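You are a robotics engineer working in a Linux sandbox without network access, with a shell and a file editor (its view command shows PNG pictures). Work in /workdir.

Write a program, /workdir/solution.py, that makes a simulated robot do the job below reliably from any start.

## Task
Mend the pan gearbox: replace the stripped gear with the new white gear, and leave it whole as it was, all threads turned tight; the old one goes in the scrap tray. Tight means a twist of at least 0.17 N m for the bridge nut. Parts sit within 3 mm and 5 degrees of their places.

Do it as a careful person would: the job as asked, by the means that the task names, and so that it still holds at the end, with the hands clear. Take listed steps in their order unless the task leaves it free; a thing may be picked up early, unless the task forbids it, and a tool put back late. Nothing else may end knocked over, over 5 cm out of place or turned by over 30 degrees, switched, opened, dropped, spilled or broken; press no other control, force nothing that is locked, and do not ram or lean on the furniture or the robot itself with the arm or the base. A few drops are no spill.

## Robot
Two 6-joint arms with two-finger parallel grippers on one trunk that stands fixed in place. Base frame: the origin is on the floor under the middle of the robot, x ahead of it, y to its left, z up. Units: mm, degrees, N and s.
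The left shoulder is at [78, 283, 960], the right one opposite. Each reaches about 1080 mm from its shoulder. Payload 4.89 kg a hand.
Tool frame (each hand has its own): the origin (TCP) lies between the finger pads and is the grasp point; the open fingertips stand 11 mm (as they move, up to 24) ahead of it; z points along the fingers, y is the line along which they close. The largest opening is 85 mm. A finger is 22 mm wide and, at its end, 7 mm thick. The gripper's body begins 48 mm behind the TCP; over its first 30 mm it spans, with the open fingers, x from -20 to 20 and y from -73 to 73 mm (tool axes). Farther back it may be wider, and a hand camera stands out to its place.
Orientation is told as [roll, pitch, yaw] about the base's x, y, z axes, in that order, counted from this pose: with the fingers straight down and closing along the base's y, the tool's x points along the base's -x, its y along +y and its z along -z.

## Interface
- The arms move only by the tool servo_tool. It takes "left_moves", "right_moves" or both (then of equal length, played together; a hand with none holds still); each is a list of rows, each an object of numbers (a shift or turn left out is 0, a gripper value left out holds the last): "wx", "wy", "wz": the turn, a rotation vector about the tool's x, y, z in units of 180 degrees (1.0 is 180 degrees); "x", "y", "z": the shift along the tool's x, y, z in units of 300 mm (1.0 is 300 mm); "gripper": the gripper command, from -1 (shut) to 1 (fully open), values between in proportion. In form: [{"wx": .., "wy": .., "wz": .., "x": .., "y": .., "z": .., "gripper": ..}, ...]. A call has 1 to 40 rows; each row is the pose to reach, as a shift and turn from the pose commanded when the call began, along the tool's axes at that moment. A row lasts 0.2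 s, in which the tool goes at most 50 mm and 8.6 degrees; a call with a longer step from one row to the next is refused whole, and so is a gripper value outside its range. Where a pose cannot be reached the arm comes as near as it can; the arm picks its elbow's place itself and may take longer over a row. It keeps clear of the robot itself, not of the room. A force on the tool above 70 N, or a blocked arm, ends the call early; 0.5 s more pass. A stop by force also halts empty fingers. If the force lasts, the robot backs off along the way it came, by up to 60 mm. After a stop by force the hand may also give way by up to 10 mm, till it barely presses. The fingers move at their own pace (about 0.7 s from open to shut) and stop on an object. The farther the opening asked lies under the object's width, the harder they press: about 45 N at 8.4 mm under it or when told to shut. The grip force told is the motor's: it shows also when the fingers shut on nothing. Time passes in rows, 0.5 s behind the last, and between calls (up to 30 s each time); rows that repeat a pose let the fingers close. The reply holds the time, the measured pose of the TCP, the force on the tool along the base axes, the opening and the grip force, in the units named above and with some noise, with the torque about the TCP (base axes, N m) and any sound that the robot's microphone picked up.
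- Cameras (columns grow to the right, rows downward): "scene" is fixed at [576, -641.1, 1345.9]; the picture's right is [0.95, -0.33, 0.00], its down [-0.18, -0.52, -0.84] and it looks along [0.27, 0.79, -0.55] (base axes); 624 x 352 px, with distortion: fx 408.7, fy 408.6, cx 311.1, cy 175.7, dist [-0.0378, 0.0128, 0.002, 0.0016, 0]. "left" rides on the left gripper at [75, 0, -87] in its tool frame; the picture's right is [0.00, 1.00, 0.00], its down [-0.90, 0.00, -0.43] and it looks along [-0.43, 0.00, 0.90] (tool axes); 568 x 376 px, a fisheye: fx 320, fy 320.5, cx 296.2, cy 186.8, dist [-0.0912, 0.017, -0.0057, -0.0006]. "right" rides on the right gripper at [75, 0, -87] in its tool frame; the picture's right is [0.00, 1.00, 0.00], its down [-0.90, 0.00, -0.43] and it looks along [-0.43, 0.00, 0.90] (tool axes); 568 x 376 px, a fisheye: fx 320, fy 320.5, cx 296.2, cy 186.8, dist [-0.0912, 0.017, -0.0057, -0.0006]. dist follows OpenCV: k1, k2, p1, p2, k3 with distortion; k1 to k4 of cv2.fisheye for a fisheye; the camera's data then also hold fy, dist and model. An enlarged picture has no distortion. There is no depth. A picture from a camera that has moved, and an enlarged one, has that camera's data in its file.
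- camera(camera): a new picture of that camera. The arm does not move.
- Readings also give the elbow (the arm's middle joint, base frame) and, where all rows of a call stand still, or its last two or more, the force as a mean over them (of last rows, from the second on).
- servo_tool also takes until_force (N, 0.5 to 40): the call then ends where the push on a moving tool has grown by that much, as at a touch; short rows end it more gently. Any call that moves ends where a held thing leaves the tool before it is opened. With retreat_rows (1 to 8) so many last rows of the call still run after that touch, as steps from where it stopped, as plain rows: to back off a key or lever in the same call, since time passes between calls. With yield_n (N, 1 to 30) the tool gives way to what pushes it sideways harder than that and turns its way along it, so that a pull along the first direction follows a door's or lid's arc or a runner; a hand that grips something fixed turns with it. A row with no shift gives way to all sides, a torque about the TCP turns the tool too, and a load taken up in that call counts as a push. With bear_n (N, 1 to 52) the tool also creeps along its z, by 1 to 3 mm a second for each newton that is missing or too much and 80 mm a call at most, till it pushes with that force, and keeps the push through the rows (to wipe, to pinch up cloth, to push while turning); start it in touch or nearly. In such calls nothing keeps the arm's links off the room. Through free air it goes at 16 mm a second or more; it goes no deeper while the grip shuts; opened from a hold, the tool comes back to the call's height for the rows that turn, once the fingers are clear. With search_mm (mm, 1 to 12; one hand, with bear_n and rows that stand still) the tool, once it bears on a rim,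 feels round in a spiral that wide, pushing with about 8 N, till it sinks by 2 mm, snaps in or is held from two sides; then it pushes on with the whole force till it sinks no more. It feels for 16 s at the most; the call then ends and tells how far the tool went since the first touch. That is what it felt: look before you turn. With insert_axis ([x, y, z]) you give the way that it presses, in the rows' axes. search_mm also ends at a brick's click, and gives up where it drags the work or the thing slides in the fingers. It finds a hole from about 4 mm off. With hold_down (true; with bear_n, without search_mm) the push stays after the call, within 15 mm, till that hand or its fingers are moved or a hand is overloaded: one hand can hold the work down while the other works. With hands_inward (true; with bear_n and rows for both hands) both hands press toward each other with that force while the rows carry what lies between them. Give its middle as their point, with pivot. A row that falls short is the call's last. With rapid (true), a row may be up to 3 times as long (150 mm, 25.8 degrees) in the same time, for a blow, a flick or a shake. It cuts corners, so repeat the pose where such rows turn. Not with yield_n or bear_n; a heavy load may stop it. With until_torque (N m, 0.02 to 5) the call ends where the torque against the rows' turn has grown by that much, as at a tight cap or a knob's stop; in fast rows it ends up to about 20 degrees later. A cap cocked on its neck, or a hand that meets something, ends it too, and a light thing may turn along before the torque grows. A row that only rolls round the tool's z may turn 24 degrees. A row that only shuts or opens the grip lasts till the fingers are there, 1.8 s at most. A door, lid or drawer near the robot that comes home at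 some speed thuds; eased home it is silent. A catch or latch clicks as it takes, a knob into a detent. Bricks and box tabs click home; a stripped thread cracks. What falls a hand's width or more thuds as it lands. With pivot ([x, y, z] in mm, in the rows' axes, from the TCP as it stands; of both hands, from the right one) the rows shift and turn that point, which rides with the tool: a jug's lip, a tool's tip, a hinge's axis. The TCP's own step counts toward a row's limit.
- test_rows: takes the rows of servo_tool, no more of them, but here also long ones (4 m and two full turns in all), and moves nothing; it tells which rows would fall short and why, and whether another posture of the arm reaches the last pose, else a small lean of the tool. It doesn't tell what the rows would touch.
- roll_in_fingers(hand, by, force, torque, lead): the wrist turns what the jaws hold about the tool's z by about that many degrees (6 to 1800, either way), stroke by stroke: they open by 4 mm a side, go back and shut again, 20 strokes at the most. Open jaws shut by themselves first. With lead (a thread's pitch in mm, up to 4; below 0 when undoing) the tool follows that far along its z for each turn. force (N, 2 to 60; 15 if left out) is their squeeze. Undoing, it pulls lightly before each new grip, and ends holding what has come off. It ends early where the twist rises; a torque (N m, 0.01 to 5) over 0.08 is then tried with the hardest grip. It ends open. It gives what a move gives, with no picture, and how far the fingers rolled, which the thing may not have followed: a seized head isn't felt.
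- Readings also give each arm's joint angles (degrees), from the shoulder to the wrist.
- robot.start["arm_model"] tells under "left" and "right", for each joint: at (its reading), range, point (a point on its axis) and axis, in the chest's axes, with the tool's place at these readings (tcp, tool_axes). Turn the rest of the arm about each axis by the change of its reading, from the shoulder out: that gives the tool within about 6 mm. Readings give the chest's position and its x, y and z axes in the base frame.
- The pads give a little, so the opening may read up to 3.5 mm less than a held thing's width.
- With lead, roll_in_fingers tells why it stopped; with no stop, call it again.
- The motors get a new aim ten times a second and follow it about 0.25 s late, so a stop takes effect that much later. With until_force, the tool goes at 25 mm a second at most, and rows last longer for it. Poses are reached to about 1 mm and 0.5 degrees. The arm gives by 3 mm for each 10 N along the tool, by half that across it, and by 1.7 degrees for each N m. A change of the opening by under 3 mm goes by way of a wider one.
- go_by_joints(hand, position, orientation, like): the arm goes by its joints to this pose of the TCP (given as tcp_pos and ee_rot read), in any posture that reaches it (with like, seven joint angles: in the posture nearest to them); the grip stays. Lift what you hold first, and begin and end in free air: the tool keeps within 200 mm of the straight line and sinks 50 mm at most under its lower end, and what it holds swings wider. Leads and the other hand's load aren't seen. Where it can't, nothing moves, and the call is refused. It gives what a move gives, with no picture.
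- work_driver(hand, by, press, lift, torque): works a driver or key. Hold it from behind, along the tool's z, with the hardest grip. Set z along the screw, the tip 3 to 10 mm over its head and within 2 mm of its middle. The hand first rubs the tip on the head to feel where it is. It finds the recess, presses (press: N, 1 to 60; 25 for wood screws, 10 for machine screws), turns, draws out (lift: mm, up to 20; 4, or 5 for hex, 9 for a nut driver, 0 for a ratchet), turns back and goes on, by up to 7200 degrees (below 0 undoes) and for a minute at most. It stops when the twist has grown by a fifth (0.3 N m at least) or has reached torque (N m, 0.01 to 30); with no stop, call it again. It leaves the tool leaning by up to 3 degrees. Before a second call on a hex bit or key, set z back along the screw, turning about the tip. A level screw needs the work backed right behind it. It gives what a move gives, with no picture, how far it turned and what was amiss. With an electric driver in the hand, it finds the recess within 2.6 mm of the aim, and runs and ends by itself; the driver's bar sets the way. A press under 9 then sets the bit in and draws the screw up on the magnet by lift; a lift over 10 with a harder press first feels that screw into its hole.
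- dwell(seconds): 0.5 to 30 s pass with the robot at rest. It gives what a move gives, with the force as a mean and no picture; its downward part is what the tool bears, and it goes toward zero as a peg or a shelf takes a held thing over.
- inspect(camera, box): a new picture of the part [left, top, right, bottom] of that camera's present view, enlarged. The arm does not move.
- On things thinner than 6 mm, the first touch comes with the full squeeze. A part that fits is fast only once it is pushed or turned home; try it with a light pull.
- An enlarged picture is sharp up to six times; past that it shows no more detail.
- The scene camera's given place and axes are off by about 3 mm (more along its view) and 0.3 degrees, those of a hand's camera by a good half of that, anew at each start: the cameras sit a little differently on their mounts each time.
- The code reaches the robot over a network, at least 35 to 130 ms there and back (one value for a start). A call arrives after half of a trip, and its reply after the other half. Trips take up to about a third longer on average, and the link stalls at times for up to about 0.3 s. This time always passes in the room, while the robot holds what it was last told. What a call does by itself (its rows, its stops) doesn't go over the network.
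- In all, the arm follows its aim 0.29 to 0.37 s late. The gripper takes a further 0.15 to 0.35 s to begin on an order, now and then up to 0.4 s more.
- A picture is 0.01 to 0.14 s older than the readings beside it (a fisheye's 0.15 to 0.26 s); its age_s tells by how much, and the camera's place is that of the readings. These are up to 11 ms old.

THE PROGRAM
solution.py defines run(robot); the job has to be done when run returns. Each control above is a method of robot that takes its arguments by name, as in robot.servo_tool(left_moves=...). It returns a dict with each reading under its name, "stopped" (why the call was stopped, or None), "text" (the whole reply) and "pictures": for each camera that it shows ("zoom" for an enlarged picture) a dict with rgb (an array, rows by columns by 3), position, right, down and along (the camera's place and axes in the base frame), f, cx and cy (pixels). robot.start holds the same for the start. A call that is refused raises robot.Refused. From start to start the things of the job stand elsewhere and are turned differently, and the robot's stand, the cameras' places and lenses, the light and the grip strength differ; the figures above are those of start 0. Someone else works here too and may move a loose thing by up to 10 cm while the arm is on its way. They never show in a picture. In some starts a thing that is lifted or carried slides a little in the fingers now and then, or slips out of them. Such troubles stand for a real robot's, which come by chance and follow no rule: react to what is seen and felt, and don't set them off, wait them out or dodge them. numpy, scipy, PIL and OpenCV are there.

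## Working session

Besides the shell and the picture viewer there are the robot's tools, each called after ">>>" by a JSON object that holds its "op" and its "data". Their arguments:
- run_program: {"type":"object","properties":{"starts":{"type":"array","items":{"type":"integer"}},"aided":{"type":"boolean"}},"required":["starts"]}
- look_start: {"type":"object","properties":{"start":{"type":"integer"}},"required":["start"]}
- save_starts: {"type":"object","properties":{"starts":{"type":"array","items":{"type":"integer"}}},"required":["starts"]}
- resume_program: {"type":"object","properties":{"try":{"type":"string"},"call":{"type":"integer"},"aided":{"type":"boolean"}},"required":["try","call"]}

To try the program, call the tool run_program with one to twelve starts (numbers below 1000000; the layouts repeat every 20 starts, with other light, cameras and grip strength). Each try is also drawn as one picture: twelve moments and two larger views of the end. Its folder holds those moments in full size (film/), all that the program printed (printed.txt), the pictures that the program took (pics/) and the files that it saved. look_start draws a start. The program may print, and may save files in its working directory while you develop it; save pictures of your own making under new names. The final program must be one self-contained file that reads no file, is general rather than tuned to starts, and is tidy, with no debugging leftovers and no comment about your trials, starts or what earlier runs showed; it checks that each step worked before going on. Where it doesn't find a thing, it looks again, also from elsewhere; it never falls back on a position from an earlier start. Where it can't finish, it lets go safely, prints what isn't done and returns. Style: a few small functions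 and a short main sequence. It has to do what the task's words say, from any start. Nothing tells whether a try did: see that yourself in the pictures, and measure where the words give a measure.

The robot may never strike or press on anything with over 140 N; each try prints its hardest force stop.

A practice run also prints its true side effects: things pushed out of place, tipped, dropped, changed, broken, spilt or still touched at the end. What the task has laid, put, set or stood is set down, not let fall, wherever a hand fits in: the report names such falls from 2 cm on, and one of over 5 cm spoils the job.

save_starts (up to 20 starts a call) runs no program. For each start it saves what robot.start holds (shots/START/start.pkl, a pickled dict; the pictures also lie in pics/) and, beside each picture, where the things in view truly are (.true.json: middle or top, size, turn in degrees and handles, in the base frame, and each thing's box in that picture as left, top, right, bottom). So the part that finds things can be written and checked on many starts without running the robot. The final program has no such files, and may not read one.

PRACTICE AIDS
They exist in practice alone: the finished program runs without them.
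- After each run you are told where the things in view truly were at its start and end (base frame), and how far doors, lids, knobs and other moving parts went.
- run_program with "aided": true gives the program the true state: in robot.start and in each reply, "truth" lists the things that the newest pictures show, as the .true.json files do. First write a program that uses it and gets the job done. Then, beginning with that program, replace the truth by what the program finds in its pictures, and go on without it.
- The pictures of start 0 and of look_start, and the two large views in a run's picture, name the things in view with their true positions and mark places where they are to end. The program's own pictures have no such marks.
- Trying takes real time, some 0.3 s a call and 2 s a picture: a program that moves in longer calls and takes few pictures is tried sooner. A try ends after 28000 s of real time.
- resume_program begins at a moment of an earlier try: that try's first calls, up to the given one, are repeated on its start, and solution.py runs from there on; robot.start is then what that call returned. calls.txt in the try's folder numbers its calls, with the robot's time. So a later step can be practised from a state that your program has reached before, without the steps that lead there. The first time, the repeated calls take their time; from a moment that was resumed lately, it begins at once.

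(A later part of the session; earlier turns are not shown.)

>>> {"op": "run_program", "data": {"starts": [60,61,63,66,68,69,72,73,76,77,79,84], "aided": true}}

```text
start 60: the program ran to its end; ended at 1039 s after 510 calls; force stops 0; side effects: none; picture: runs/022_start60/film.png
truly, at the start (base frame, mm): gearbox frame middle [824.0, 29.0, 800.0], turned -62.0 degrees; white gear middle [786.0, -183.0, 758.0], turned -17.0 degrees; black gear middle [822.0, 31.0, 824.0], turned -62.0 degrees; output gear middle [838.0, 1.0, 838.0], turned -62.0 degrees; gearbox bridge middle [824.0, 29.0, 842.0], turned -62.0 degrees; bridge nut middle [784.0, 104.0, 851.0], turned -62.0 degrees; bridge nut middle [863.0, -47.0, 851.0], turned -62.0 degrees; turntable hub middle [838.0, 1.0, 853.0], turned -62.0 degrees; stripped gear middle [807.0, 61.0, 815.0], turned -62.0 degrees; scrap top [865.0, 303.0, 753.0], turned -92.0 degrees; scrap tray middle [865.0, 303.0, 759.0], turned -92.0 degrees; gearbox project board middle [790.0, 51.0, 748.0], turned -92.0 degrees
truly, at the end (base frame, mm): gearbox frame middle [823.0, 29.0, 800.0], turned -62.0 degrees; white gear middle [806.0, 61.0, 815.0], turned -62.0 degrees; black gear middle [822.0, 31.0, 824.0], turned -63.0 degrees; output gear middle [838.0, 2.0, 838.0], turned -62.0 degrees; gearbox bridge middle [824.0, 29.0, 842.0], turned -62.0 degrees; bridge nut middle [784.0, 104.0, 851.0], turned 158.0 degrees; bridge nut middle [863.0, -47.0, 851.0], turned -27.0 degrees; turntable hub middle [838.0, 2.0, 853.0], turned -62.0 degrees; stripped gear middle [862.0, 304.0, 762.0], turned -30.0 degrees; scrap top [865.0, 303.0, 753.0], turned -92.0 degrees
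DROP 128 carry bridge nut - it is not in the fingers
DROP 165 carry output gear - it is not in the fingers
DROP 201 carry spacer collar - it is not in the fingers
262 carry spacer collar - it is not where it was
calls 510 time 1038.8

start 61: the program ran to its end; ended at 1584 s after 695 calls; force stops 0; side effects: none; picture: runs/022_start61/film.png
truly, at the start (base frame, mm): gearbox frame middle [859.0, 157.0, 800.0], turned -89.0 degrees; white gear middle [918.0, -85.0, 758.0], turned 97.0 degrees; black gear middle [859.0, 160.0, 824.0], turned -89.0 degrees; output gear middle [859.0, 126.0, 838.0], turned -89.0 degrees; gearbox bridge middle [859.0, 157.0, 842.0], turned -89.0 degrees; bridge nut middle [857.0, 242.0, 851.0], turned -89.0 degrees; bridge nut middle [860.0, 72.0, 851.0], turned -89.0 degrees; turntable hub middle [859.0, 126.0, 853.0], turned -89.0 degrees; stripped gear middle [858.0, 193.0, 815.0], turned -89.0 degrees; scrap top [836.0, 363.0, 753.0], turned -80.0 degrees
truly, at the end (base frame, mm): gearbox frame middle [859.0, 157.0, 800.0], turned -89.0 degrees; white gear middle [859.0, 194.0, 815.0], turned 30.0 degrees; black gear middle [859.0, 160.0, 824.0], turned -90.0 degrees; output gear middle [859.0, 126.0, 838.0], turned 31.0 degrees; gearbox bridge middle [859.0, 157.0, 842.0], turned -89.0 degrees; bridge nut middle [858.0, 242.0, 851.0], turned -37.0 degrees; bridge nut middle [860.0, 72.0, 851.0], turned -69.0 degrees; turntable hub middle [859.0, 126.0, 853.0], turned -89.0 degrees; stripped gear middle [833.0, 363.0, 762.0], turned -30.0 degrees; scrap top [836.0, 363.0, 753.0], turned -80.0 degrees; gearbox project board middle [802.0, 184.0, 748.0], turned -96.0 degrees
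DROP 128 carry bridge nut - it is not in the fingers
DROP 288 carry spacer collar - it is not in the fingers
DROP 329 carry output gear - it is not in the fingers
339 carry output gear - it is not where it was
347 carry output gear - it is not where it was
355 carry output gear - it is not where it was
363 carry output gear - it is not where it was
428 carry output gear - it is not in the fingers
calls 695 time 1584.1

start 63: the program ran to its end; ended at 1065 s after 548 calls; force stops 0; side effects: none; picture: runs/022_start63/film.png
truly, at the start (base frame, mm): gearbox frame middle [825.0, 43.0, 800.0], turned -108.0 degrees; white gear middle [859.0, -145.0, 758.0], turned -82.0 degrees; black gear middle [826.0, 46.0, 824.0], turned -108.0 degrees; output gear middle [815.0, 14.0, 838.0], turned -108.0 degrees; gearbox bridge middle [825.0, 43.0, 842.0], turned -108.0 degrees; bridge nut middle [852.0, 124.0, 851.0], turned -108.0 degrees; bridge nut middle [798.0, -37.0, 851.0], turned -108.0 degrees; turntable hub middle [815.0, 14.0, 853.0], turned -108.0 degrees; stripped gear middle [837.0, 78.0, 815.0], turned -108.0 degrees; scrap top [846.0, 257.0, 753.0], turned -90.0 degrees; gearbox project board middle [779.0, 2.0, 748.0], turned -90.0 degrees
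truly, at the end (base frame, mm): gearbox frame middle [825.0, 44.0, 800.0], turned -108.0 degrees; white gear middle [837.0, 79.0, 815.0], turned -48.0 degrees; black gear middle [826.0, 47.0, 824.0], turned -107.0 degrees; output gear middle [815.0, 15.0, 838.0], turned -108.0 degrees; gearbox bridge middle [825.0, 45.0, 842.0], turned -108.0 degrees; bridge nut middle [852.0, 125.0, 851.0], turned -22.0 degrees; bridge nut middle [799.0, -36.0, 851.0], turned -137.0 degrees; turntable hub middle [815.0, 15.0, 853.0], turned -108.0 degrees; stripped gear middle [845.0, 258.0, 762.0], turned -149.0 degrees; scrap top [846.0, 257.0, 753.0], turned -90.0 degrees
DROP 124 carry bridge nut - it is not in the fingers
DROP 140 carry bridge - it is not in the fingers
DROP 213 carry stripped gear - it is not in the fingers
228 carry stripped gear - it is not in the fingers
376 carry bridge nut - it is not in the fingers
calls 548 time 1064.6

start 66: the program ran to its end; ended at 1294 s after 615 calls; force stops 0; side effects: none; picture: runs/022_start66/film.png
truly, at the start (base frame, mm): gearbox frame middle [799.0, 46.0, 800.0], turned -56.0 degrees; white gear middle [818.0, -253.0, 758.0], turned 69.0 degrees; black gear middle [797.0, 48.0, 824.0], turned -56.0 degrees; output gear middle [817.0, 21.0, 838.0], turned -56.0 degrees; gearbox bridge middle [799.0, 46.0, 842.0], turned -56.0 degrees; bridge nut middle [751.0, 116.0, 851.0], turned -56.0 degrees; bridge nut middle [847.0, -24.0, 851.0], turned -56.0 degrees; turntable hub middle [817.0, 21.0, 853.0], turned -56.0 degrees; stripped gear middle [778.0, 76.0, 815.0], turned -56.0 degrees; scrap top [848.0, 260.0, 753.0], turned -92.0 degrees; gearbox project board middle [774.0, 8.0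, 748.0], turned -92.0 degrees
truly, at the end (base frame, mm): gearbox frame middle [799.0, 46.0, 800.0], turned -55.0 degrees; white gear middle [778.0, 77.0, 815.0], turned 124.0 degrees; spacer collar middle [778.0, 76.0, 831.0], turned -36.0 degrees; black gear middle [798.0, 49.0, 824.0], turned -57.0 degrees; output gear middle [817.0, 20.0, 838.0], turned -55.0 degrees; gearbox bridge middle [800.0, 47.0, 842.0], turned -56.0 degrees; bridge nut middle [751.0, 116.0, 851.0], turned 144.0 degrees; bridge nut middle [847.0, -24.0, 851.0], turned -72.0 degrees; turntable hub middle [817.0, 20.0, 853.0], turned -55.0 degrees; stripped gear middle [847.0, 260.0, 762.0], turned -32.0 degrees; scrap top [848.0, 260.0, 753.0], turned -92.0 degrees
DROP 150 carry bridge - it is not in the fingers
DROP 181 carry output gear - it is not in the fingers
DROP 247 carry white gear - it is not in the fingers
372 carry spacer collar - it is not where it was
calls 615 time 1294.3

start 68: the program ran to its end; ended at 790 s after 398 calls; force stops 0; side effects: none; picture: runs/022_start68/film.png
truly, at the start (base frame, mm): gearbox frame middle [848.0, -97.0, 800.0], turned -99.0 degrees; white gear middle [961.0, -289.0, 758.0], turned 34.0 degrees; black gear middle [849.0, -95.0, 824.0], turned -99.0 degrees; output gear middle [844.0, -128.0, 838.0], turned -99.0 degrees; gearbox bridge middle [848.0, -97.0, 842.0], turned -99.0 degrees; bridge nut middle [861.0, -13.0, 851.0], turned -99.0 degrees; bridge nut middle [836.0, -181.0, 851.0], turned -99.0 degrees; turntable hub middle [844.0, -128.0, 853.0], turned -99.0 degrees; stripped gear middle [854.0, -61.0, 815.0], turned -99.0 degrees; scrap top [859.0, 127.0, 753.0], turned -40.0 degrees
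truly, at the end (base frame, mm): gearbox frame middle [848.0, -97.0, 800.0], turned -99.0 degrees; white gear middle [854.0, -61.0, 815.0], turned 82.0 degrees; spacer collar middle [840.0, -16.0, 810.0], turned -159.0 degrees; black gear middle [730.0, -225.0, 758.0], turned -149.0 degrees; output gear middle [742.0, -32.0, 763.0], turned -180.0 degrees; gearbox bridge middle [861.0, -272.0, 751.0], turned -150.0 degrees; bridge nut middle [821.0, 33.0, 756.0], turned 174.0 degrees; bridge nut middle [806.0, -243.0, 756.0], turned -141.0 degrees; turntable hub middle [725.0, -134.0, 757.0], turned -105.0 degrees; stripped gear middle [858.0, 128.0, 762.0], turned -119.0 degrees; scrap top [859.0, 127.0, 753.0], turned -40.0 degrees
DROP 78 carry bridge nut - it is not in the fingers
DROP 124 carry bridge nut - it is not in the fingers
DROP 238 carry spacer collar - it is not in the fingers
256 carry spacer collar - it is not in the fingers
265 carry spacer collar - something is in the way
275 carry spacer collar - it is not where it was
287 carry spacer collar - it is not where it was
303 carry spacer collar - it is not in the fingers
331 carry spacer collar - it is not in the fingers
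370 carry spacer collar - it is not where it was
383 carry spacer collar - it is not in the fingers
392 carry spacer collar - something is in the way
Stopped: the spacer collar does not get there: it is not in the fingers; it is not in the fingers; something is in the way; it is not where it was; it is not where it was; it is not in the fingers; it is not in the fingers; it is not where it was; it is not in the fingers; something is in the way. Not done: fit the spacer collar, fit the black gear, fit the output gear, fit the bridge, fit the bridge nut, fit the bridge nut, fit the turntable hub, see that the stripped gear is in the tray.
calls 398 time 790.4

start 69: the program ran to its end; ended at 741 s after 353 calls; force stops 0; side effects: none; picture: runs/022_start69/film.png
truly, at the start (base frame, mm): gearbox frame middle [861.0, 21.0, 800.0], turned -87.0 degrees; white gear middle [922.0, -137.0, 758.0], turned 76.0 degrees; black gear middle [861.0, 24.0, 824.0], turned -87.0 degrees; output gear middle [862.0, -10.0, 838.0], turned -87.0 degrees; gearbox bridge middle [861.0, 21.0, 842.0], turned -87.0 degrees; bridge nut middle [857.0, 106.0, 851.0], turned -87.0 degrees; bridge nut middle [865.0, -64.0, 851.0], turned -87.0 degrees; turntable hub middle [862.0, -10.0, 853.0], turned -87.0 degrees; stripped gear middle [859.0, 57.0, 815.0], turned -87.0 degrees; scrap top [879.0, 301.0, 753.0], turned -92.0 degrees; scrap tray middle [879.0, 301.0, 759.0], turned -92.0 degrees
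truly, at the end (base frame, mm): gearbox frame middle [861.0, 21.0, 800.0], turned -87.0 degrees; white gear middle [860.0, 58.0, 815.0], turned 153.0 degrees; spacer collar middle [852.0, 219.0, 755.0], turned 12.0 degrees; black gear middle [748.0, 147.0, 758.0], turned -30.0 degrees; output gear middle [802.0, -146.0, 763.0], turned 0.0 degrees; gearbox bridge middle [742.0, -92.0, 751.0], turned 75.0 degrees; bridge nut middle [826.0, 184.0, 756.0], turned 169.0 degrees; bridge nut middle [864.0, -146.0, 756.0], turned 150.0 degrees; turntable hub middle [736.0, 34.0, 757.0], turned -90.0 degrees; stripped gear middle [876.0, 302.0, 762.0], turned 148.0 degrees; scrap top [879.0, 301.0, 753.0], turned -92.0 degrees
DROP 205 carry stripped gear - it is not in the fingers
DROP 263 carry spacer collar - it is not in the fingers
352 recover spacer collar - the spacer collar is nowhere to be seen
Stopped: the spacer collar is nowhere to be seen. Not done: fit the spacer collar, fit the black gear, fit the output gear, fit the bridge, fit the bridge nut, fit the bridge nut, fit the turntable hub, see that the stripped gear is in the tray.
calls 353 time 741.1

start 72: the program ran to its end; ended at 1271 s after 531 calls; force stops 0; side effects: none; picture: runs/022_start72/film.png
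truly, at the start (base frame, mm): gearbox frame middle [882.0, 69.0, 800.0], turned -86.0 degrees; white gear middle [934.0, -256.0, 758.0], turned 167.0 degrees; black gear middle [882.0, 71.0, 824.0], turned -86.0 degrees; output gear middle [884.0, 38.0, 838.0], turned -86.0 degrees; gearbox bridge middle [882.0, 69.0, 842.0], turned -86.0 degrees; bridge nut middle [876.0, 153.0, 851.0], turned -86.0 degrees; bridge nut middle [888.0, -16.0, 851.0], turned -86.0 degrees; turntable hub middle [884.0, 38.0, 853.0], turned -86.0 degrees; stripped gear middle [879.0, 105.0, 815.0], turned -86.0 degrees; scrap top [881.0, 254.0, 753.0], turned -91.0 degrees; scrap tray middle [881.0, 254.0, 759.0], turned -91.0 degrees; gearbox project board middle [814.0, -1.0, 748.0], turned -91.0 degrees
truly, at the end (base frame, mm): gearbox frame middle [882.0, 69.0, 800.0], turned -86.0 degrees; white gear middle [880.0, 105.0, 815.0], turned -146.0 degrees; spacer collar middle [815.0, 113.0, 755.0], turned -20.0 degrees; black gear middle [774.0, 279.0, 758.0], turned -31.0 degrees; output gear middle [789.0, -75.0, 763.0], turned -15.0 degrees; gearbox bridge middle [760.0, 129.0, 751.0], turned -75.0 degrees; bridge nut middle [796.0, 225.0, 756.0], turned -155.0 degrees; bridge nut middle [886.0, -98.0, 756.0], turned -105.0 degrees; turntable hub middle [764.0, -2.0, 757.0], turned -79.0 degrees; stripped gear middle [881.0, 255.0, 762.0], turned -35.0 degrees; scrap top [881.0, 254.0, 753.0], turned -91.0 degrees
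DROP 214 carry output gear - it is not in the fingers
228 carry output gear - it is not in the fingers
372 carry white gear - it is not where it was
394 carry white gear - it is not in the fingers
DROP 459 carry spacer collar - it is not in the fingers
530 recover spacer collar - the spacer collar is nowhere to be seen
Stopped: the spacer collar is nowhere to be seen. Not done: fit the spacer collar, fit the black gear, fit the output gear, fit the bridge, fit the bridge nut, fit the bridge nut, fit the turntable hub, see that the stripped gear is in the tray.
calls 531 time 1270.8

start 73: the program ran to its end; ended at 1469 s after 698 calls; force stops 0; side effects: none; picture: runs/022_start73/film.png
truly, at the start (base frame, mm): gearbox frame middle [831.0, -29.0, 800.0], turned -119.0 degrees; white gear middle [993.0, -168.0, 754.0], turned 92.0 degrees; black gear middle [832.0, -26.0, 824.0], turned -119.0 degrees; output gear middle [816.0, -56.0, 838.0], turned -119.0 degrees; gearbox bridge middle [831.0, -29.0, 842.0], turned -119.0 degrees; bridge nut middle [872.0, 46.0, 851.0], turned -119.0 degrees; bridge nut middle [790.0, -103.0, 851.0], turned -119.0 degrees; turntable hub middle [816.0, -56.0, 853.0], turned -119.0 degrees; stripped gear middle [848.0, 3.0, 815.0], turned -119.0 degrees; scrap top [906.0, 262.0, 753.0], turned -93.0 degrees; gearbox project board middle [829.0, 10.0, 748.0], turned -93.0 degrees
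truly, at the end (base frame, mm): gearbox frame middle [831.0, -28.0, 800.0], turned -119.0 degrees; white gear middle [848.0, 3.0, 815.0], turned 63.0 degrees; black gear middle [833.0, -26.0, 824.0], turned -119.0 degrees; output gear middle [816.0, -56.0, 838.0], turned -117.0 degrees; gearbox bridge middle [830.0, -29.0, 842.0], turned -119.0 degrees; bridge nut middle [872.0, 46.0, 851.0], turned -110.0 degrees; bridge nut middle [790.0, -103.0, 851.0], turned -178.0 degrees; turntable hub middle [816.0, -56.0, 853.0], turned -119.0 degrees; stripped gear middle [906.0, 263.0, 762.0], turned -149.0 degrees; scrap top [906.0, 262.0, 753.0], turned -93.0 degrees
DROP 143 carry bridge - it is not in the fingers
DROP 158 carry output gear - it is not in the fingers
246 carry white gear - it is not where it was
DROP 462 carry bridge nut - it is not in the fingers
526 carry bridge nut - it is not where it was
calls 698 time 1469.4

start 76: the program ran to its end; ended at 1223 s after 587 calls; force stops 0; side effects: none; picture: runs/022_start76/film.png
truly, at the start (base frame, mm): gearbox frame middle [804.0, 78.0, 800.0], turned -91.0 degrees; white gear middle [843.0, -142.0, 758.0], turned -26.0 degrees; black gear middle [804.0, 81.0, 824.0], turned -91.0 degrees; output gear middle [804.0, 47.0, 838.0], turned -91.0 degrees; gearbox bridge middle [804.0, 78.0, 842.0], turned -91.0 degrees; bridge nut middle [806.0, 163.0, 851.0], turned -91.0 degrees; bridge nut middle [803.0, -7.0, 851.0], turned -91.0 degrees; turntable hub middle [804.0, 47.0, 853.0], turned -91.0 degrees; stripped gear middle [805.0, 114.0, 815.0], turned -91.0 degrees; scrap top [867.0, 278.0, 753.0], turned -89.0 degrees; scrap tray middle [867.0, 278.0, 759.0], turned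 -89.0 degrees; gearbox project board middle [805.0, 22.0, 748.0], turned -89.0 degrees
truly, at the end (base frame, mm): gearbox frame middle [804.0, 78.0, 800.0], turned -91.0 degrees; white gear middle [805.0, 115.0, 815.0], turned -88.0 degrees; black gear middle [804.0, 81.0, 824.0], turned -87.0 degrees; output gear middle [803.0, 47.0, 838.0], turned -151.0 degrees; gearbox bridge middle [804.0, 79.0, 842.0], turned -91.0 degrees; bridge nut middle [805.0, 163.0, 851.0], turned -43.0 degrees; bridge nut middle [803.0, -7.0, 851.0], turned 33.0 degrees; turntable hub middle [803.0, 47.0, 853.0], turned -90.0 degrees; stripped gear middle [866.0, 279.0, 762.0], turned -149.0 degrees; scrap top [867.0, 278.0, 753.0], turned -89.0 degrees
DROP 163 carry output gear - it is not in the fingers
DROP 241 carry spacer collar - it is not in the fingers
441 carry bridge nut - it is not where it was
DROP 460 carry bridge nut - it is not in the fingers
calls 587 time 1222.7

start 77: the program ran to its end; ended at 752 s after 360 calls; force stops 0; side effects: none; picture: runs/022_start77/film.png
truly, at the start (base frame, mm): gearbox frame middle [793.0, 4.0, 800.0], turned -93.0 degrees; white gear middle [922.0, -198.0, 758.0], turned -127.0 degrees; black gear middle [794.0, 7.0, 824.0], turned -93.0 degrees; output gear middle [792.0, -27.0, 838.0], turned -93.0 degrees; gearbox bridge middle [793.0, 4.0, 842.0], turned -93.0 degrees; bridge nut middle [798.0, 89.0, 851.0], turned -93.0 degrees; bridge nut middle [789.0, -81.0, 851.0], turned -93.0 degrees; turntable hub middle [792.0, -27.0, 853.0], turned -93.0 degrees; stripped gear middle [795.0, 40.0, 815.0], turned -93.0 degrees; scrap top [860.0, 202.0, 753.0], turned -91.0 degrees; gearbox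 project board middle [789.0, -51.0, 748.0], turned -91.0 degrees
truly, at the end (base frame, mm): gearbox frame middle [794.0, 4.0, 800.0], turned -93.0 degrees; white gear middle [922.0, -198.0, 758.0], turned -127.0 degrees; spacer collar middle [795.0, 41.0, 831.0], turned -93.0 degrees; black gear middle [793.0, 7.0, 824.0], turned -94.0 degrees; output gear middle [792.0, -26.0, 838.0], turned -94.0 degrees; gearbox bridge middle [788.0, -162.0, 764.0], turned 15.0 degrees; bridge nut middle [767.0, 181.0, 756.0], turned -141.0 degrees; bridge nut middle [826.0, -206.0, 756.0], turned 141.0 degrees; turntable hub middle [676.0, -49.0, 757.0], turned -90.0 degrees; stripped gear middle [795.0, 41.0, 815.0], turned -93.0 degrees; scrap top [860.0, 202.0, 753.0], turned -91.0 degrees
DROP 123 carry bridge nut - it is not in the fingers
DROP 142 carry bridge - it is not in the fingers
165 carry bridge - it is not where it was
217 carry bridge - it is not where it was
346 carry bridge - it is out of reach
347 recover bridge - it is out of reach
348 recover bridge - it is out of reach
349 recover bridge - it is out of reach
350 recover bridge - it is out of reach
351 recover bridge - it is out of reach
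352 recover bridge - it is out of reach
353 recover bridge - it is out of reach
354 recover bridge - it is out of reach
355 recover bridge - it is out of reach
356 recover bridge - it is out of reach
357 recover bridge - it is out of reach
358 recover bridge - it is out of reach
359 recover bridge - it is out of reach
Stopped: the bridge does not get there: it is not in the fingers; it is not where it was; it is not where it was; it is out of reach; it is out of reach; it is out of reach; it is out of reach; it is out of reach; it is out of reach; it is out of reach; it is out of reach; it is out of reach; it is out of reach; it is out of reach; it is out of reach; it is out of reach; it is out of reach. Not done: take off the bridge, take off the output gear, take off the black gear, take off the spacer collar, scrap the stripped gear, fit the white gear, fit the spacer collar, fit the black gear, fit the output gear, fit the bridge, fit the bridge nut, fit the bridge nut, fit the turntable hub, see that the stripped gear is in the tray.
calls 360 time 752.0

start 79: the program ran to its end; ended at 1016 s after 540 calls; force stops 0; side effects: none; picture: runs/022_start79/film.png
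truly, at the start (base frame, mm): gearbox frame middle [868.0, 177.0, 800.0], turned -69.0 degrees; white gear middle [920.0, -113.0, 758.0], turned -128.0 degrees; black gear middle [867.0, 180.0, 824.0], turned -69.0 degrees; output gear middle [879.0, 148.0, 838.0], turned -69.0 degrees; gearbox bridge middle [868.0, 177.0, 842.0], turned -69.0 degrees; bridge nut middle [838.0, 257.0, 851.0], turned -69.0 degrees; bridge nut middle [898.0, 98.0, 851.0], turned -69.0 degrees; turntable hub middle [879.0, 148.0, 853.0], turned -69.0 degrees; stripped gear middle [855.0, 212.0, 815.0], turned -69.0 degrees; scrap top [930.0, 370.0, 753.0], turned -95.0 degrees
truly, at the end (base frame, mm): gearbox frame middle [868.0, 177.0, 800.0], turned -70.0 degrees; white gear middle [856.0, 211.0, 815.0], turned 171.0 degrees; black gear middle [867.0, 180.0, 824.0], turned -70.0 degrees; output gear middle [879.0, 149.0, 838.0], turned -70.0 degrees; gearbox bridge middle [869.0, 178.0, 842.0], turned -69.0 degrees; bridge nut middle [839.0, 257.0, 851.0], turned -20.0 degrees; bridge nut middle [898.0, 98.0, 851.0], turned -50.0 degrees; turntable hub middle [879.0, 149.0, 853.0], turned -24.0 degrees; stripped gear middle [929.0, 372.0, 762.0], turned -30.0 degrees; scrap top [930.0, 370.0, 753.0], turned -95.0 degrees
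DROP 60 carry turntable hub - it is not in the fingers
DROP 225 carry spacer collar - it is not in the fingers
DROP 297 carry spacer collar - it is not in the fingers
calls 540 time 1015.9

start 84: the program ran to its end; ended at 1569 s after 665 calls; force stops 0; side effects: none; picture: runs/022_start84/film.png
truly, at the start (base frame, mm): gearbox frame middle [893.0, -181.0, 800.0], turned -108.0 degrees; white gear middle [873.0, -6.0, 758.0], turned -177.0 degrees; black gear middle [894.0, -178.0, 824.0], turned -108.0 degrees; output gear middle [883.0, -210.0, 838.0], turned -108.0 degrees; gearbox bridge middle [893.0, -181.0, 842.0], turned -108.0 degrees; bridge nut middle [920.0, -100.0, 851.0], turned -108.0 degrees; bridge nut middle [866.0, -262.0, 851.0], turned -108.0 degrees; turntable hub middle [883.0, -210.0, 853.0], turned -108.0 degrees; stripped gear middle [904.0, -146.0, 815.0], turned -108.0 degrees; scrap top [1018.0, 138.0, 753.0], turned -93.0 degrees
truly, at the end (base frame, mm): gearbox frame middle [893.0, -181.0, 800.0], turned -108.0 degrees; white gear middle [904.0, -147.0, 815.0], turned -109.0 degrees; spacer collar middle [904.0, -147.0, 831.0], turned -108.0 degrees; black gear middle [894.0, -179.0, 824.0], turned -109.0 degrees; output gear middle [883.0, -211.0, 838.0], turned -109.0 degrees; gearbox bridge middle [893.0, -182.0, 842.0], turned -108.0 degrees; bridge nut middle [928.0, 2.0, 756.0], turned 45.0 degrees; bridge nut middle [820.0, -110.0, 756.0], turned 172.0 degrees; turntable hub middle [813.0, -314.0, 757.0], turned -90.0 degrees; stripped gear middle [1019.0, 139.0, 762.0], turned -90.0 degrees; scrap top [1019.0, 138.0, 753.0], turned -93.0 degrees
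DROP 282 carry black gear - it is not in the fingers
307 carry stripped gear - it is not where it was
322 carry stripped gear - the fingers closed on something else
332 carry stripped gear - it is not where it was
342 carry stripped gear - it is not where it was
352 carry stripped gear - it is not where it was
362 carry stripped gear - it is not where it was
372 carry stripped gear - it is not where it was
382 carry stripped gear - it is not where it was
392 carry stripped gear - it is not where it was
DROP 440 carry white gear - it is not in the fingers
DROP 556 carry bridge nut - it is not in the fingers
568 carry bridge nut - it is not where it was
580 carry bridge nut - it is not where it was
592 carry bridge nut - it is not where it was
604 carry bridge nut - it is not where it was
616 carry bridge nut - it is not where it was
627 carry bridge nut - it is not where it was
638 carry bridge nut - it is not where it was
647 carry bridge nut - it is out of reach
657 carry bridge nut - it is not where it was
Stopped: the bridge nut does not get there: it is not in the fingers; it is not where it was; it is not where it was; it is not where it was; it is not where it was; it is not where it was; it is not where it was; it is not where it was; it is out of reach; it is not where it was. Not done: fit the bridge nut, fit the bridge nut, fit the turntable hub, see that the stripped gear is in the tray.
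calls 665 time 1568.6
```

```bash
cd /workdir; cat dev/lg dev/crop.py; for s in 69 72; do echo == $s; awk '/!! DROP/{n++} n>=2' runs/022_start$s/log.txt | grep -E "lie [0-9]+ candid|examine [0-9]+ spacer|route" | cut -c1-170 | head -48; done
```

```text
#!/bin/bash
# lg dir from to
awk -v a=$2 -v b=$3 '/^   [0-9]/{n=$1} n>=a&&n<=b' runs/$1/log.txt | sed -E 's/(left|right) joints allow[^]]*\]//; s/ +/ /g' | cut -c1-${4:-200}
import sys; sys.path.insert(0,'/workdir/dev')
from ds import *
ims=[]
for a in sys.argv[3:]:
    s,n,name,half=a.split(','); P={p['n']:p for p in pics(f'runs/{sys.argv[1]}_start{s}')}; p=rgb(P[int(n)])
    T=[t for t in p['truth'] if name in t['name']]; t=min(T,key=lambda t:norm(project(p,np.array(t['centre']))-284)); c=np.array(t['centre'])
    q=project(p,c); k=float(half)*p['f']/norm(c-p['position'])/140
    ims.append(cv2.warpAffine(p['rgb'],np.array([[k,0,q[0]-140*k],[0,k,q[1]-140*k]]),(280,280),flags=cv2.INTER_LINEAR|cv2.WARP_INVERSE_MAP))
sheet(ims,int(sys.argv[2]))
== 69
  lie 265 candidates<sweep spacer collar score 0.12 [834.4 112.2 744.    0.    0.   77.9] err [ -17.6 -106.8   -3.7] yaw 5.9 truetilt 90 1.0s
  lie 265 candidates<sweep spacer collar score 0.72 [851.2 213.1 756.9 -22.6 -28.6 -33.1] err [-4.2 -3.2  7.8] yaw -0.1 truetilt 90 1.3s
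  examine 269 spacer collar score 0.43 [855.8 215.1 749.5 -36.8 -29.7 -91.9] err [ 0.5  0.2 -0.6] yaw 1.1 truetilt 90 3.6s
  lie 269 candidates<sweep spacer collar score 0.34 [ 848.4  207.2  760.4  -87.1   -2.9 -106.5] err [-3.9 -4.5  5.7] yaw 1.5 truetilt 90 0.9s
  examine 273 spacer collar score 0.42 [855.7 215.  748.4 -38.6 -26.6 -96.6] err [ 0.7  0.4 -1.6] yaw -3.6 truetilt 90 4.1s
  lie 275 candidates<sweep spacer collar score 0.56 [847.5 217.3 754.4   0.    0.  195.1] err [-4.5 -1.7  6.7] yaw 3.1 truetilt 90 1.2s
  examine 279 spacer collar score 0.45 [ 848.8  227.5  758.4  100.4   34.2 -110.5] err [-1.   1.8  1.4] yaw -2.5 truetilt 90 4.1s
  lie 279 candidates<sweep spacer collar score 0.87 [ 854.   218.4  749.8   -9.   -24.8 -113.6] err [-1.   0.5  1.3] yaw -5.6 truetilt 90 1.4s
  examine 283 spacer collar score 0.43 [855.3 215.  749.4 -36.  -25.3  54.5] err [ 0.4  0.1 -0.3] yaw -2.5 truetilt 90 3.0s
  lie 283 candidates<sweep spacer collar score 0.86 [ 851.4  222.8  754.1   78.4  131.6 -103.4] err [ 2.2  2.2 -7.4] yaw 4.6 truetilt 90 1.0s
  examine 287 spacer collar score 0.48 [848.9 227.3 757.6  96.4  33.6  30.7] err [-0.8  1.6  1.1] yaw 3.7 truetilt 90 5.1s
  lie 289 candidates<sweep spacer collar score 0.12 [ 837.2  -69.4  751.4    0.     0.  -200.9] err [ -14.8 -288.4    3.7] yaw -2.9 truetilt 90 1.3s
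  lie 289 candidates<sweep spacer collar score 0.13 [ 816.   -34.4  750.2    6.1  -12.4 -107.8] err [ -37.6 -254.2    2.3] yaw 0.2 truetilt 90 1.2s
  lie 289 candidates<sweep spacer collar score 0.12 [815.2 -79.9 755.6  12.5 138.5 -59.2] err [ -32.1 -299.3   -4.9] yaw 3.8 truetilt 90 0.9s
  lie 291 candidates<sweep spacer collar score 0.42 [845.6 219.  753.8   0.    0.  155.7] err [-6.4 -0.   6.1] yaw -6.3 truetilt 90 1.2s
  examine 295 spacer collar score 0.40 [853.7 224.5 748.7  36.2 -14.6 -21.2] err [-0.   1.2 -0.7] yaw -3.2 truetilt 90 3.6s
  lie 295 candidates<sweep spacer collar score 0.65 [850.9 218.2 755.1 -12.1 -41.9 162.7] err [-6.   0.6  5.4] yaw 0.7 truetilt 90 0.9s
  examine 299 spacer collar score 0.48 [848.8 227.4 758.7 100.4  35.9 -20.7] err [-0.8  1.8  1.6] yaw -2.7 truetilt 90 3.6s
  lie 299 candidates<sweep spacer collar score 0.65 [ 845.1  222.2  761.1   39.8  129.7 -122.7] err [-2.   1.7  0.8] yaw 0.3 truetilt 90 1.3s
  examine 303 spacer collar score 0.44 [854.  223.9 749.   32.4 -16.8  49.5] err [ 0.   1.1 -0.2] yaw -7.5 truetilt 90 4.6s
  lie 305 candidates<sweep spacer collar score 0.13 [814.2 -78.5 751.    0.    0.  119.5] err [ -37.8 -297.5    3.3] yaw 2.5 truetilt 90 0.8s
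  lie 305 candidates<sweep spacer collar score 0.18 [817.2 -79.5 749.6  -5.3 -14.5 102.4] err [ -36.7 -297.9    1.6] yaw 0.4 truetilt 90 0.9s
  lie 305 candidates<sweep spacer collar score 0.18 [810.  -78.5 754.6  -2.7  79.7 -98.3] err [ -34.8 -297.3    0.9] yaw -5.3 truetilt 90 0.9s
  lie 307 candidates<sweep spacer collar score 0.41 [ 849.7  220.7  751.1    0.     0.  -117.7] err [-2.3  1.7  3.4] yaw 5.3 truetilt 90 1.3s
  examine 311 spacer collar score 0.45 [848.  227.5 760.2 103.4  44.1 -12.9] err [-1.3  2.3  2.4] yaw 5.1 truetilt 90 3.3s
  lie 311 candidates<sweep spacer collar score 0.72 [851.2 225.7 753.1  31.4  -5.5  93.5] err [-1.4  2.9  4.3] yaw 6.5 truetilt 90 1.3s
  examine 315 spacer collar score 0.45 [854.1 224.1 749.1  32.2 -17.4 -15.1] err [ 0.   1.2 -0. ] yaw 2.9 truetilt 90 4.5s
  lie 315 candidates<sweep spacer collar score 0.65 [853.4 222.4 752.7  10.9 -17.6  13.3] err [-0.8  2.1  4.5] yaw 1.3 truetilt 90 1.3s
  examine 319 spacer collar score 0.49 [848.3 227.4 759.9 102.7  39.4  63. ] err [-1.2  2.   2.4] yaw 6.0 truetilt 90 4.3s
  lie 322 candidates<sweep spacer collar score 0.15 [ 918.5 -418.8  751.3    0.     0.  -194. ] err [  66.5 -637.8    3.6] yaw 4.0 truetilt 90 1.2s
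  lie 322 candidates<sweep spacer collar score 0.33 [ 963.  -431.2  754.4   36.8  -37.2  139.8] err [ 106.9 -654.2    3.9] yaw -7.2 truetilt 90 1.3s
  examine 326 spacer collar score 0.17 [ 967.8 -432.7  760.8   46.2   94.5 -132.7] err [ 122.1 -654.8    3.9] yaw 5.3 truetilt 90 4.9s
  lie 326 candidates<sweep spacer collar score 0.32 [ 960.5 -428.2  758.4   42.   -39.2   37.8] err [ 104.3 -651.7    7.4] yaw -4.2 truetilt 90 1.5s
  examine 330 spacer collar score 0.16 [ 967.6 -427.7  766.7   91.8   82.8    0.6] err [ 119.7 -651.2    7.7] yaw 3.6 truetilt 90 5.0s
  lie 333 candidates<sweep spacer collar score 0.36 [844.3 221.3 750.7   0.    0.   98.6] err [-7.7  2.3  3. ] yaw -3.4 truetilt 90 1.2s
  examine 337 spacer collar score 0.42 [854.1 224.2 749.1  33.8 -18.  116.2] err [-0.   1.2 -0.1] yaw -0.8 truetilt 90 4.8s
  lie 337 candidates<sweep spacer collar score 0.69 [ 848.9  226.2  754.8   28.4  -34.5 -177.3] err [-7.   3.9  5. ] yaw 5.7 truetilt 90 1.4s
  examine 341 spacer collar score 0.48 [849.  227.4 757.6  96.8  31.7 117.6] err [-0.8  1.6  1.1] yaw 0.6 truetilt 90 5.3s
  lie 341 candidates<sweep spacer collar score 0.77 [851.  227.3 753.2  89.6  28.9  78.6] err [ 1.2  1.4 -2.3] yaw 6.6 truetilt 90 1.4s
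  examine 345 spacer collar score 0.47 [849.  227.3 758.3  99.4  36.5 -37.8] err [-0.6  1.7  1.3] yaw -4.8 truetilt 90 5.2s
  lie 347 candidates<sweep spacer collar score 0.17 [ 850.5 -399.6  746.1    0.     0.  -129.6] err [  -1.5 -618.6   -1.6] yaw -6.6 truetilt 90 1.2s
  lie 347 candidates<sweep spacer collar score 0.33 [ 847.5 -397.8  752.5  -19.6  -38.4   17.5] err [  -8.9 -614.6    2.8] yaw 5.5 truetilt 90 1.2s
  examine 352 spacer collar score 0.13 [ 851.5 -403.4  743.    18.    78.4   -3.8] err [   6.5 -624.   -10.7] yaw -0.8 truetilt 90 4.7s
  lie 352 candidates<sweep spacer collar score 0.22 [ 842.9 -405.7  756.4  -83.5  101.  -124. ] err [  -4.8 -621.2   -3.4] yaw -1.0 truetilt 90 1.6s
== 72
  lie 461 candidates<sweep spacer collar score 0.45 [ 812.1  112.2  752.3    0.     0.  -138.3] err [-2.9 -0.8  4.6] yaw 1.7 truetilt 90 1.3s
  examine 465 spacer collar score 0.57 [813.2 106.8 754.5 -84.2  32.4 -90.4] err [ 0.8  0.6 -0.6] yaw 4.6 truetilt 90 4.6s
  lie 465 candidates<sweep spacer collar score 0.78 [817.  116.8 752.5  24.2 -21.7  39.2] err [-0.6  0.8  3.7] yaw -0.8 truetilt 90 1.2s
  examine 469 spacer collar score 0.55 [ 812.3  106.6  756.   -87.9   36.1 -203.4] err [0.  0.3 0.4] yaw -3.4 truetilt 90 4.6s
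  lie 469 candidates<sweep spacer collar score 0.77 [ 813.1  111.4  759.5 -104.4  108.1  -83.2] err [ 0.7  0.9 -1.8] yaw -3.2 truetilt 90 1.4s
  examine 473 spacer collar score 0.55 [811.9 106.5 757.6 -91.3  40.1 174.6] err [-0.3  0.1  1.3] yaw -0.4 truetilt 90 3.8s
  lie 475 candidates<sweep spacer collar score 0.42 [813.6 111.9 748.7   0.    0.  102.8] err [-1.4 -1.1  1. ] yaw 2.8 truetilt 90 1.2s
  examine 479 spacer collar score 0.55 [811.8 106.3 757.3 -91.8  44.4  -8. ] err [-0.1 -0.3  0.8] yaw -3.0 truetilt 90 3.8s
  lie 479 candidates<sweep spacer collar score 0.70 [ 815.8  111.2  749.1  -19.2   -3.2 -131.4] err [0.4 0.6 1. ] yaw -6.4 truetilt 90 1.3s
  examine 483 spacer collar score 0.56 [811.9 106.5 758.2 -91.6  41.3 -65.8] err [-0.2  0.   1.8] yaw -0.8 truetilt 90 4.8s
  lie 483 candidates<sweep spacer collar score 0.70 [814.6 116.  763.9 157.8  28.6 150.6] err [0.  0.6 2. ] yaw 5.6 truetilt 90 1.4s
  examine 487 spacer collar score 0.56 [811.8 106.5 757.2 -89.4  42.2 142.2] err [-0.1  0.   1.1] yaw -2.8 truetilt 90 4.7s
  lie 489 candidates<sweep spacer collar score 0.56 [810.7 113.7 753.1   0.    0.   78.3] err [-4.3  0.7  5.4] yaw -6.7 truetilt 90 1.3s
  examine 493 spacer collar score 0.53 [811.8 106.3 758.  -91.9  41.  -36.3] err [-0.3 -0.1  1.7] yaw -1.3 truetilt 90 4.6s
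  lie 493 candidates<sweep spacer collar score 0.67 [815.5 110.8 753.6 -21.1 -26.8 161.9] err [-2.7  0.3  4.7] yaw 1.9 truetilt 90 1.3s
  examine 497 spacer collar score 0.58 [ 811.8  106.3  757.6  -87.4   37.3 -134.5] err [-0.3 -0.   1.9] yaw 5.5 truetilt 90 4.7s
  lie 497 candidates<sweep spacer collar score 0.67 [811.9 115.8 762.   85.4 120.1 244.2] err [0.1 0.5 0.8] yaw -5.8 truetilt 90 1.2s
  examine 501 spacer collar score 0.57 [812.3 106.4 755.7 -87.9  40.3 173.2] err [ 0.3 -0.  -0.1] yaw -1.8 truetilt 90 5.0s
  lie 503 candidates<sweep spacer collar score 0.14 [935.6 -26.  746.9   0.    0.  -39. ] err [ 120.6 -139.    -0.8] yaw -4.0 truetilt 90 1.3s
  lie 503 candidates<sweep spacer collar score 0.19 [938.4 -18.4 753.8  47.8 -27.  155.7] err [ 120.4 -136.6    3. ] yaw -4.3 truetilt 90 1.2s
  lie 503 candidates<sweep spacer collar score 0.20 [ 938.3  -18.2  755.3   50.2  -30.  -120.2] err [ 120.1 -136.5    4.1] yaw 4.8 truetilt 90 1.2s
  lie 505 candidates<sweep spacer collar score 0.02 [756.4 290.3 747.    0.    0.  140.8] err [-58.6 177.3  -0.7] yaw -4.2 truetilt 90 1.2s
  lie 505 candidates<sweep spacer collar score 0.03 [979.6 477.3 757.2  26.8 -12.9  99.7] err [163.  361.    8.5] yaw -0.3 truetilt 90 1.3s
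  lie 505 candidates<sweep spacer collar score 0.13 [ 923.   175.   756.6    6.9  -24.8 -148.4] err [105.   61.2   8.2] yaw 6.6 truetilt 90 1.3s
  lie 507 candidates<sweep spacer collar score 0.12 [841.2 -32.6 748.4   0.    0.  -23. ] err [  26.2 -145.6    0.7] yaw -3.0 truetilt 90 1.4s
  lie 507 candidates<sweep spacer collar score 0.16 [840.  -32.7 753.2   7.4 -20.1 -48.1] err [  22.5 -146.6    5. ] yaw 1.9 truetilt 90 1.3s
  lie 507 candidates<sweep spacer collar score 0.16 [834.4 -32.7 754.9  -5.3  77.4 -64.1] err [  26.6 -145.2    1.5] yaw 0.9 truetilt 90 1.3s
  lie 509 candidates<sweep spacer collar score 0.03 [776.9 281.2 746.1   0.    0.  156.5] err [-38.1 168.2  -1.6] yaw -3.5 truetilt 90 1.2s
  lie 509 candidates<sweep spacer collar score 0.04 [746.  220.6 750.9  20.4 -70.3 -99.5] err [-75.7 105.7  -2. ] yaw -4.5 truetilt 90 1.1s
  lie 509 candidates<sweep spacer collar score 0.04 [743.  221.1 754.1  14.9 -63.7  99.6] err [-78.4 106.6   2.1] yaw -0.4 truetilt 90 1.1s
  lie 512 candidates<sweep spacer collar score 0.28 [ 973.7 -476.2  749.6    0.     0.    14.6] err [ 158.7 -589.2    1.9] yaw 4.6 truetilt 90 1.2s
  lie 512 candidates<sweep spacer collar score 0.30 [ 976.5 -475.3  748.5   11.   -10.6  -90.8] err [ 160.2 -589.7    0.6] yaw 4.2 truetilt 90 1.3s
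  examine 516 spacer collar score 0.18 [ 981.1 -479.1  762.1   74.2   87.6  108.6] err [ 171.1 -596.4    4. ] yaw -6.4 truetilt 90 4.0s
  lie 516 candidates<sweep spacer collar score 0.33 [ 985.1 -475.7  751.7  -14.4  -70.8  106.2] err [ 163.3 -587.3   -1.1] yaw 6.2 truetilt 90 1.2s
  examine 520 spacer collar score 0.20 [ 982.1 -479.3  762.4   81.7   86.6  -66.9] err [ 171.7 -596.7    3.9] yaw -1.9 truetilt 90 4.1s
  lie 522 candidates<sweep spacer collar score 0.21 [ 853.5 -402.7  743.7    0.     0.   185. ] err [  38.5 -515.7   -4. ] yaw -5.0 truetilt 90 1.2s
  lie 522 candidates<sweep spacer collar score 0.37 [ 838.3 -462.4  754.3   -4.1  -36.5  -63.2] err [  18.9 -574.9    5.2] yaw 1.8 truetilt 90 1.2s
  examine 526 spacer collar score 0.17 [ 854.1 -469.1  765.9    2.8  -93.    72. ] err [  31.8 -582.3   10.6] yaw 2.0 truetilt 90 4.3s
  lie 526 candidates<sweep spacer collar score 0.35 [ 836.8 -464.7  756.3   18.4  -26.4   74.1] err [  18.6 -579.9    7.4] yaw 4.1 truetilt 90 1.3s
  examine 530 spacer collar score 0.18 [ 854.9 -470.   763.5    6.3  -89.3 -124.7] err [  32.6 -583.5    8.6] yaw 0.3 truetilt 90 4.2s
```

```bash
cd /workdir && python dev/crop.py 022 4 69,267,collar,20 69,269,collar,20 72,463,collar,20 72,465,collar,20 68,249,collar,30 68,253,collar,30 68,260,collar,30 68,262,collar,30 2>&1 | tail -3; grep -E "examine [0-9]+ spacer|route|refit.*confirm|MISHAP" runs/022_start68/log.txt | awk '/examine 24/{f=1} f' | cut -c1-190 | head -50
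```

```text
    s,n,name,half=a.split(','); P={p['n']:p for p in pics(f'runs/{sys.argv[1]}_start{s}')}; p=rgb(P[int(n)])
                                                                                                  ~^^^^^^^^
KeyError: 249
  examine 244 spacer collar score 0.27 [819.3 -33.4 858.4 -82.4 113.4 -79.5] err [-16.9 -14.7  42.8] yaw 4.5 truetilt 90 4.2s
  examine 248 spacer collar score 0.67 [842.5 -22.8 810.1 -84.  -33.1  35.4] err [-0.1  0.   0. ] yaw -0.6 truetilt 90 3.5s
= route spacer collar [842.5 -22.8 810.1 -84.  -33.1  35.4] -> [790.   70.  749.    0.    0.  -61.1] right [  0.  -30.  -38.5] [   0.   45. -135.]
  refit 251 confirm<pick_up spacer collar score 0.99 [843.3 -22.8 810.1 -84.  -33.1  31.8] moved [ 0.7 -0.1] err [ 0.6 -0.   0. ] yaw -4.2 truetilt 90
!! MISHAP carry Mishap('it is not in the fingers')
  examine 261 spacer collar score 0.64 [842.8 -22.7 809.9 -84.3 -31.3 135. ] err [ 0.2  0.1 -0.1] yaw -6.0 truetilt 90 3.5s
= route spacer collar [842.8 -22.7 809.9 -84.3 -31.3 135. ] -> [790.   70.  749.    0.    0.   39.7] right [  0.  -30.  -39.7] [   0.   45. -135.]
  refit 264 confirm<pick_up spacer collar score 1.00 [843.4 -23.1 809.9 -84.3 -31.3 130.4] moved [ 0.6 -0.4] err [ 0.8 -0.3 -0.1] yaw 4.4 truetilt 90
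!! MISHAP carry Mishap('something is in the way')
  examine 270 spacer collar score 0.68 [842.8 -22.6 810.7 -85.2 -32.6 -85.1] err [0.1 0.2 0.6] yaw -1.1 truetilt 90 4.2s
= route spacer collar [842.8 -22.6 810.7 -85.2 -32.6 -85.1] -> [ 790.   70.  749.    0.    0. -226.] right [  0.   45.  140.9] [  0. -30.   0.]
  refit 275 confirm<pick_up spacer collar score 0.42 [ 841.6  -22.9  810.7  -85.2  -32.6 -115.5] moved [-1.2 -0.3] err [-1.  -0.1  0.6] yaw -1.5 truetilt 90
!! MISHAP carry Mishap('it is not where it was')
  examine 282 spacer collar score 0.68 [842.9 -22.5 809.8 -85.7 -33.    4.9] err [ 0.3  0.3 -0.4] yaw -1.1 truetilt 90 4.0s
= route spacer collar [842.9 -22.5 809.8 -85.7 -33.    4.9] -> [ 790.    70.   749.     0.     0.  -136.1] right [  0.  45. 141.] [  0. -30.   0.]
  refit 287 confirm<pick_up spacer collar score 0.42 [841.8 -23.2 809.8 -85.7 -33.  -29.4] moved [-1.1 -0.7] err [-0.8 -0.4 -0.4] yaw -5.4 truetilt 90
!! MISHAP carry Mishap('it is not where it was')
  examine 294 spacer collar score 0.63 [837.6  -9.2 809.4  81.7  31.6 -52.9] err [ 0.3  0.  -0.3] yaw 1.1 truetilt 90 4.0s
= route spacer collar [837.6  -9.2 809.4  81.7  31.6 -52.9] -> [ 790.    70.   749.     0.     0.  -314.1] left [  0.    0.  141.2] [   0.   60. -120.]
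  refit 298 confirm<pick_up spacer collar score 0.68 [836.4  -9.6 809.4  81.7  31.6 -70.9] moved [-1.2 -0.5] err [-1.  -0.4 -0.3] yaw -1.9 truetilt 90
!! MISHAP carry Mishap('it is not in the fingers')
  examine 310 spacer collar score 0.59 [ 836.3   -8.5  810.5   88.1   40.6 -142.2] err [-0.7  0.9 -0.4] yaw 1.8 truetilt 90 4.2s
  examine 316 spacer collar score 0.32 [816.3 -32.1 859.4 -72.5 118.6 -80.2] err [-19.6 -13.6  43.9] yaw 3.8 truetilt 90 4.0s
  examine 320 spacer collar score 0.57 [842.3 -22.9 809.6 -87.3 -33.3 145. ] err [-0.3 -0.1 -0.8] yaw 4.0 truetilt 90 4.4s
  examine 324 spacer collar score 0.60 [837.1  -9.  809.   85.4  32.8  98.3] err [-0.3  0.2 -1.2] yaw 2.3 truetilt 90 4.4s
= route spacer collar [837.1  -9.  809.   85.4  32.8  98.3] -> [ 790.    70.   749.     0.     0.  -162.7] left [  0.   0. 141.] [   0.   60. -120.]
  refit 327 confirm<pick_up spacer collar score 0.65 [836.2  -9.5 809.   85.4  32.8  99.5] moved [-0.9 -0.5] err [-1.2 -0.3 -1.2] yaw 3.5 truetilt 90
!! MISHAP carry Mishap('it is not in the fingers')
  examine 338 spacer collar score 0.58 [835.8  -8.5 812.5  92.1  45.4 109.6] err [-1.   1.1  0.9] yaw -1.4 truetilt 90 3.8s
  examine 344 spacer collar score 0.49 [835.   -8.4 815.2  98.1  51.7 158.8] err [-1.8  1.5  2.6] yaw 2.8 truetilt 90 4.1s
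  examine 348 spacer collar score 0.57 [836.1  -8.9 811.7  93.6  46.7 -66.6] err [-0.7  0.8 -0.2] yaw 2.4 truetilt 90 5.0s
  examine 352 spacer collar score 0.58 [836.9  -8.8 809.8  86.   33.8 178.6] err [-0.4  0.4 -0.5] yaw -7.4 truetilt 90 5.0s
  examine 358 spacer collar score 0.21 [863.4 -33.2 738.8  16.3  -6.1  88.5] err [ 22.6 -19.2 -64.2] yaw -7.5 truetilt 90 4.9s
  examine 362 spacer collar score 0.59 [836.1  -8.4 811.4  90.5  39.7  67.2] err [-1.   1.   0.3] yaw 1.2 truetilt 90 5.0s
  examine 366 spacer collar score 0.61 [836.6  -8.7 810.3  86.1  35.7 -90.1] err [-0.6  0.6 -0.1] yaw -6.1 truetilt 90 5.0s
= route spacer collar [836.6  -8.7 810.3  86.1  35.7 -90.1] -> [790.   70.  749.    0.    0.  -97.6] right [  0.    0.  142.5] [  0.  60. 135.]
  refit 370 confirm<pick_up spacer collar score 0.52 [836.1  -9.3 810.3  86.1  35.7 -58.3] moved [-0.4 -0.7] err [-1.1 -0.1 -0.1] yaw -4.3 truetilt 90
!! MISHAP carry Mishap('it is not where it was')
  examine 375 spacer collar score 0.65 [843.  -22.5 809.8 -83.1 -34.2 133. ] err [ 0.2  0.2 -0.1] yaw 7.0 truetilt 90 4.7s
= route spacer collar [843.  -22.5 809.8 -83.1 -34.2 133. ] -> [790.   70.  749.    0.    0.   35.7] right [  0.  -30.  -37.6] [   0.   45. -135.]
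  refit 378 confirm<pick_up spacer collar score 1.01 [843.8 -23.  809.8 -83.1 -34.2 131.7] moved [ 0.8 -0.5] err [ 1.  -0.2 -0.1] yaw 5.7 truetilt 90
!! MISHAP carry Mishap('it is not in the fingers')
  examine 388 spacer collar score 0.67 [ 842.7  -22.7  809.8  -85.1  -30.6 -125.6] err [ 0.3  0.2 -0.2] yaw 3.4 truetilt 90 4.7s
= route spacer collar [ 842.7  -22.7  809.8  -85.1  -30.6 -125.6] -> [ 790.    70.   749.     0.     0.  -220.5] right [  0.  -30.  -40.2] [   0.   45. -135.]
  refit 391 confirm<pick_up spacer collar score 1.01 [843.5 -23.3 809.8 -85.1 -30.6 -90.4] moved [ 0.8 -0.6] err [ 1.1 -0.5 -0.2] yaw -6.4 truetilt 90
!! MISHAP carry Mishap('something is in the way')
  examine 397 spacer collar score 0.65 [842.9 -22.8 809.2 -84.5 -31.1  74.5] err [ 0.4  0.1 -0.8] yaw -6.5 truetilt 90 4.7s
```

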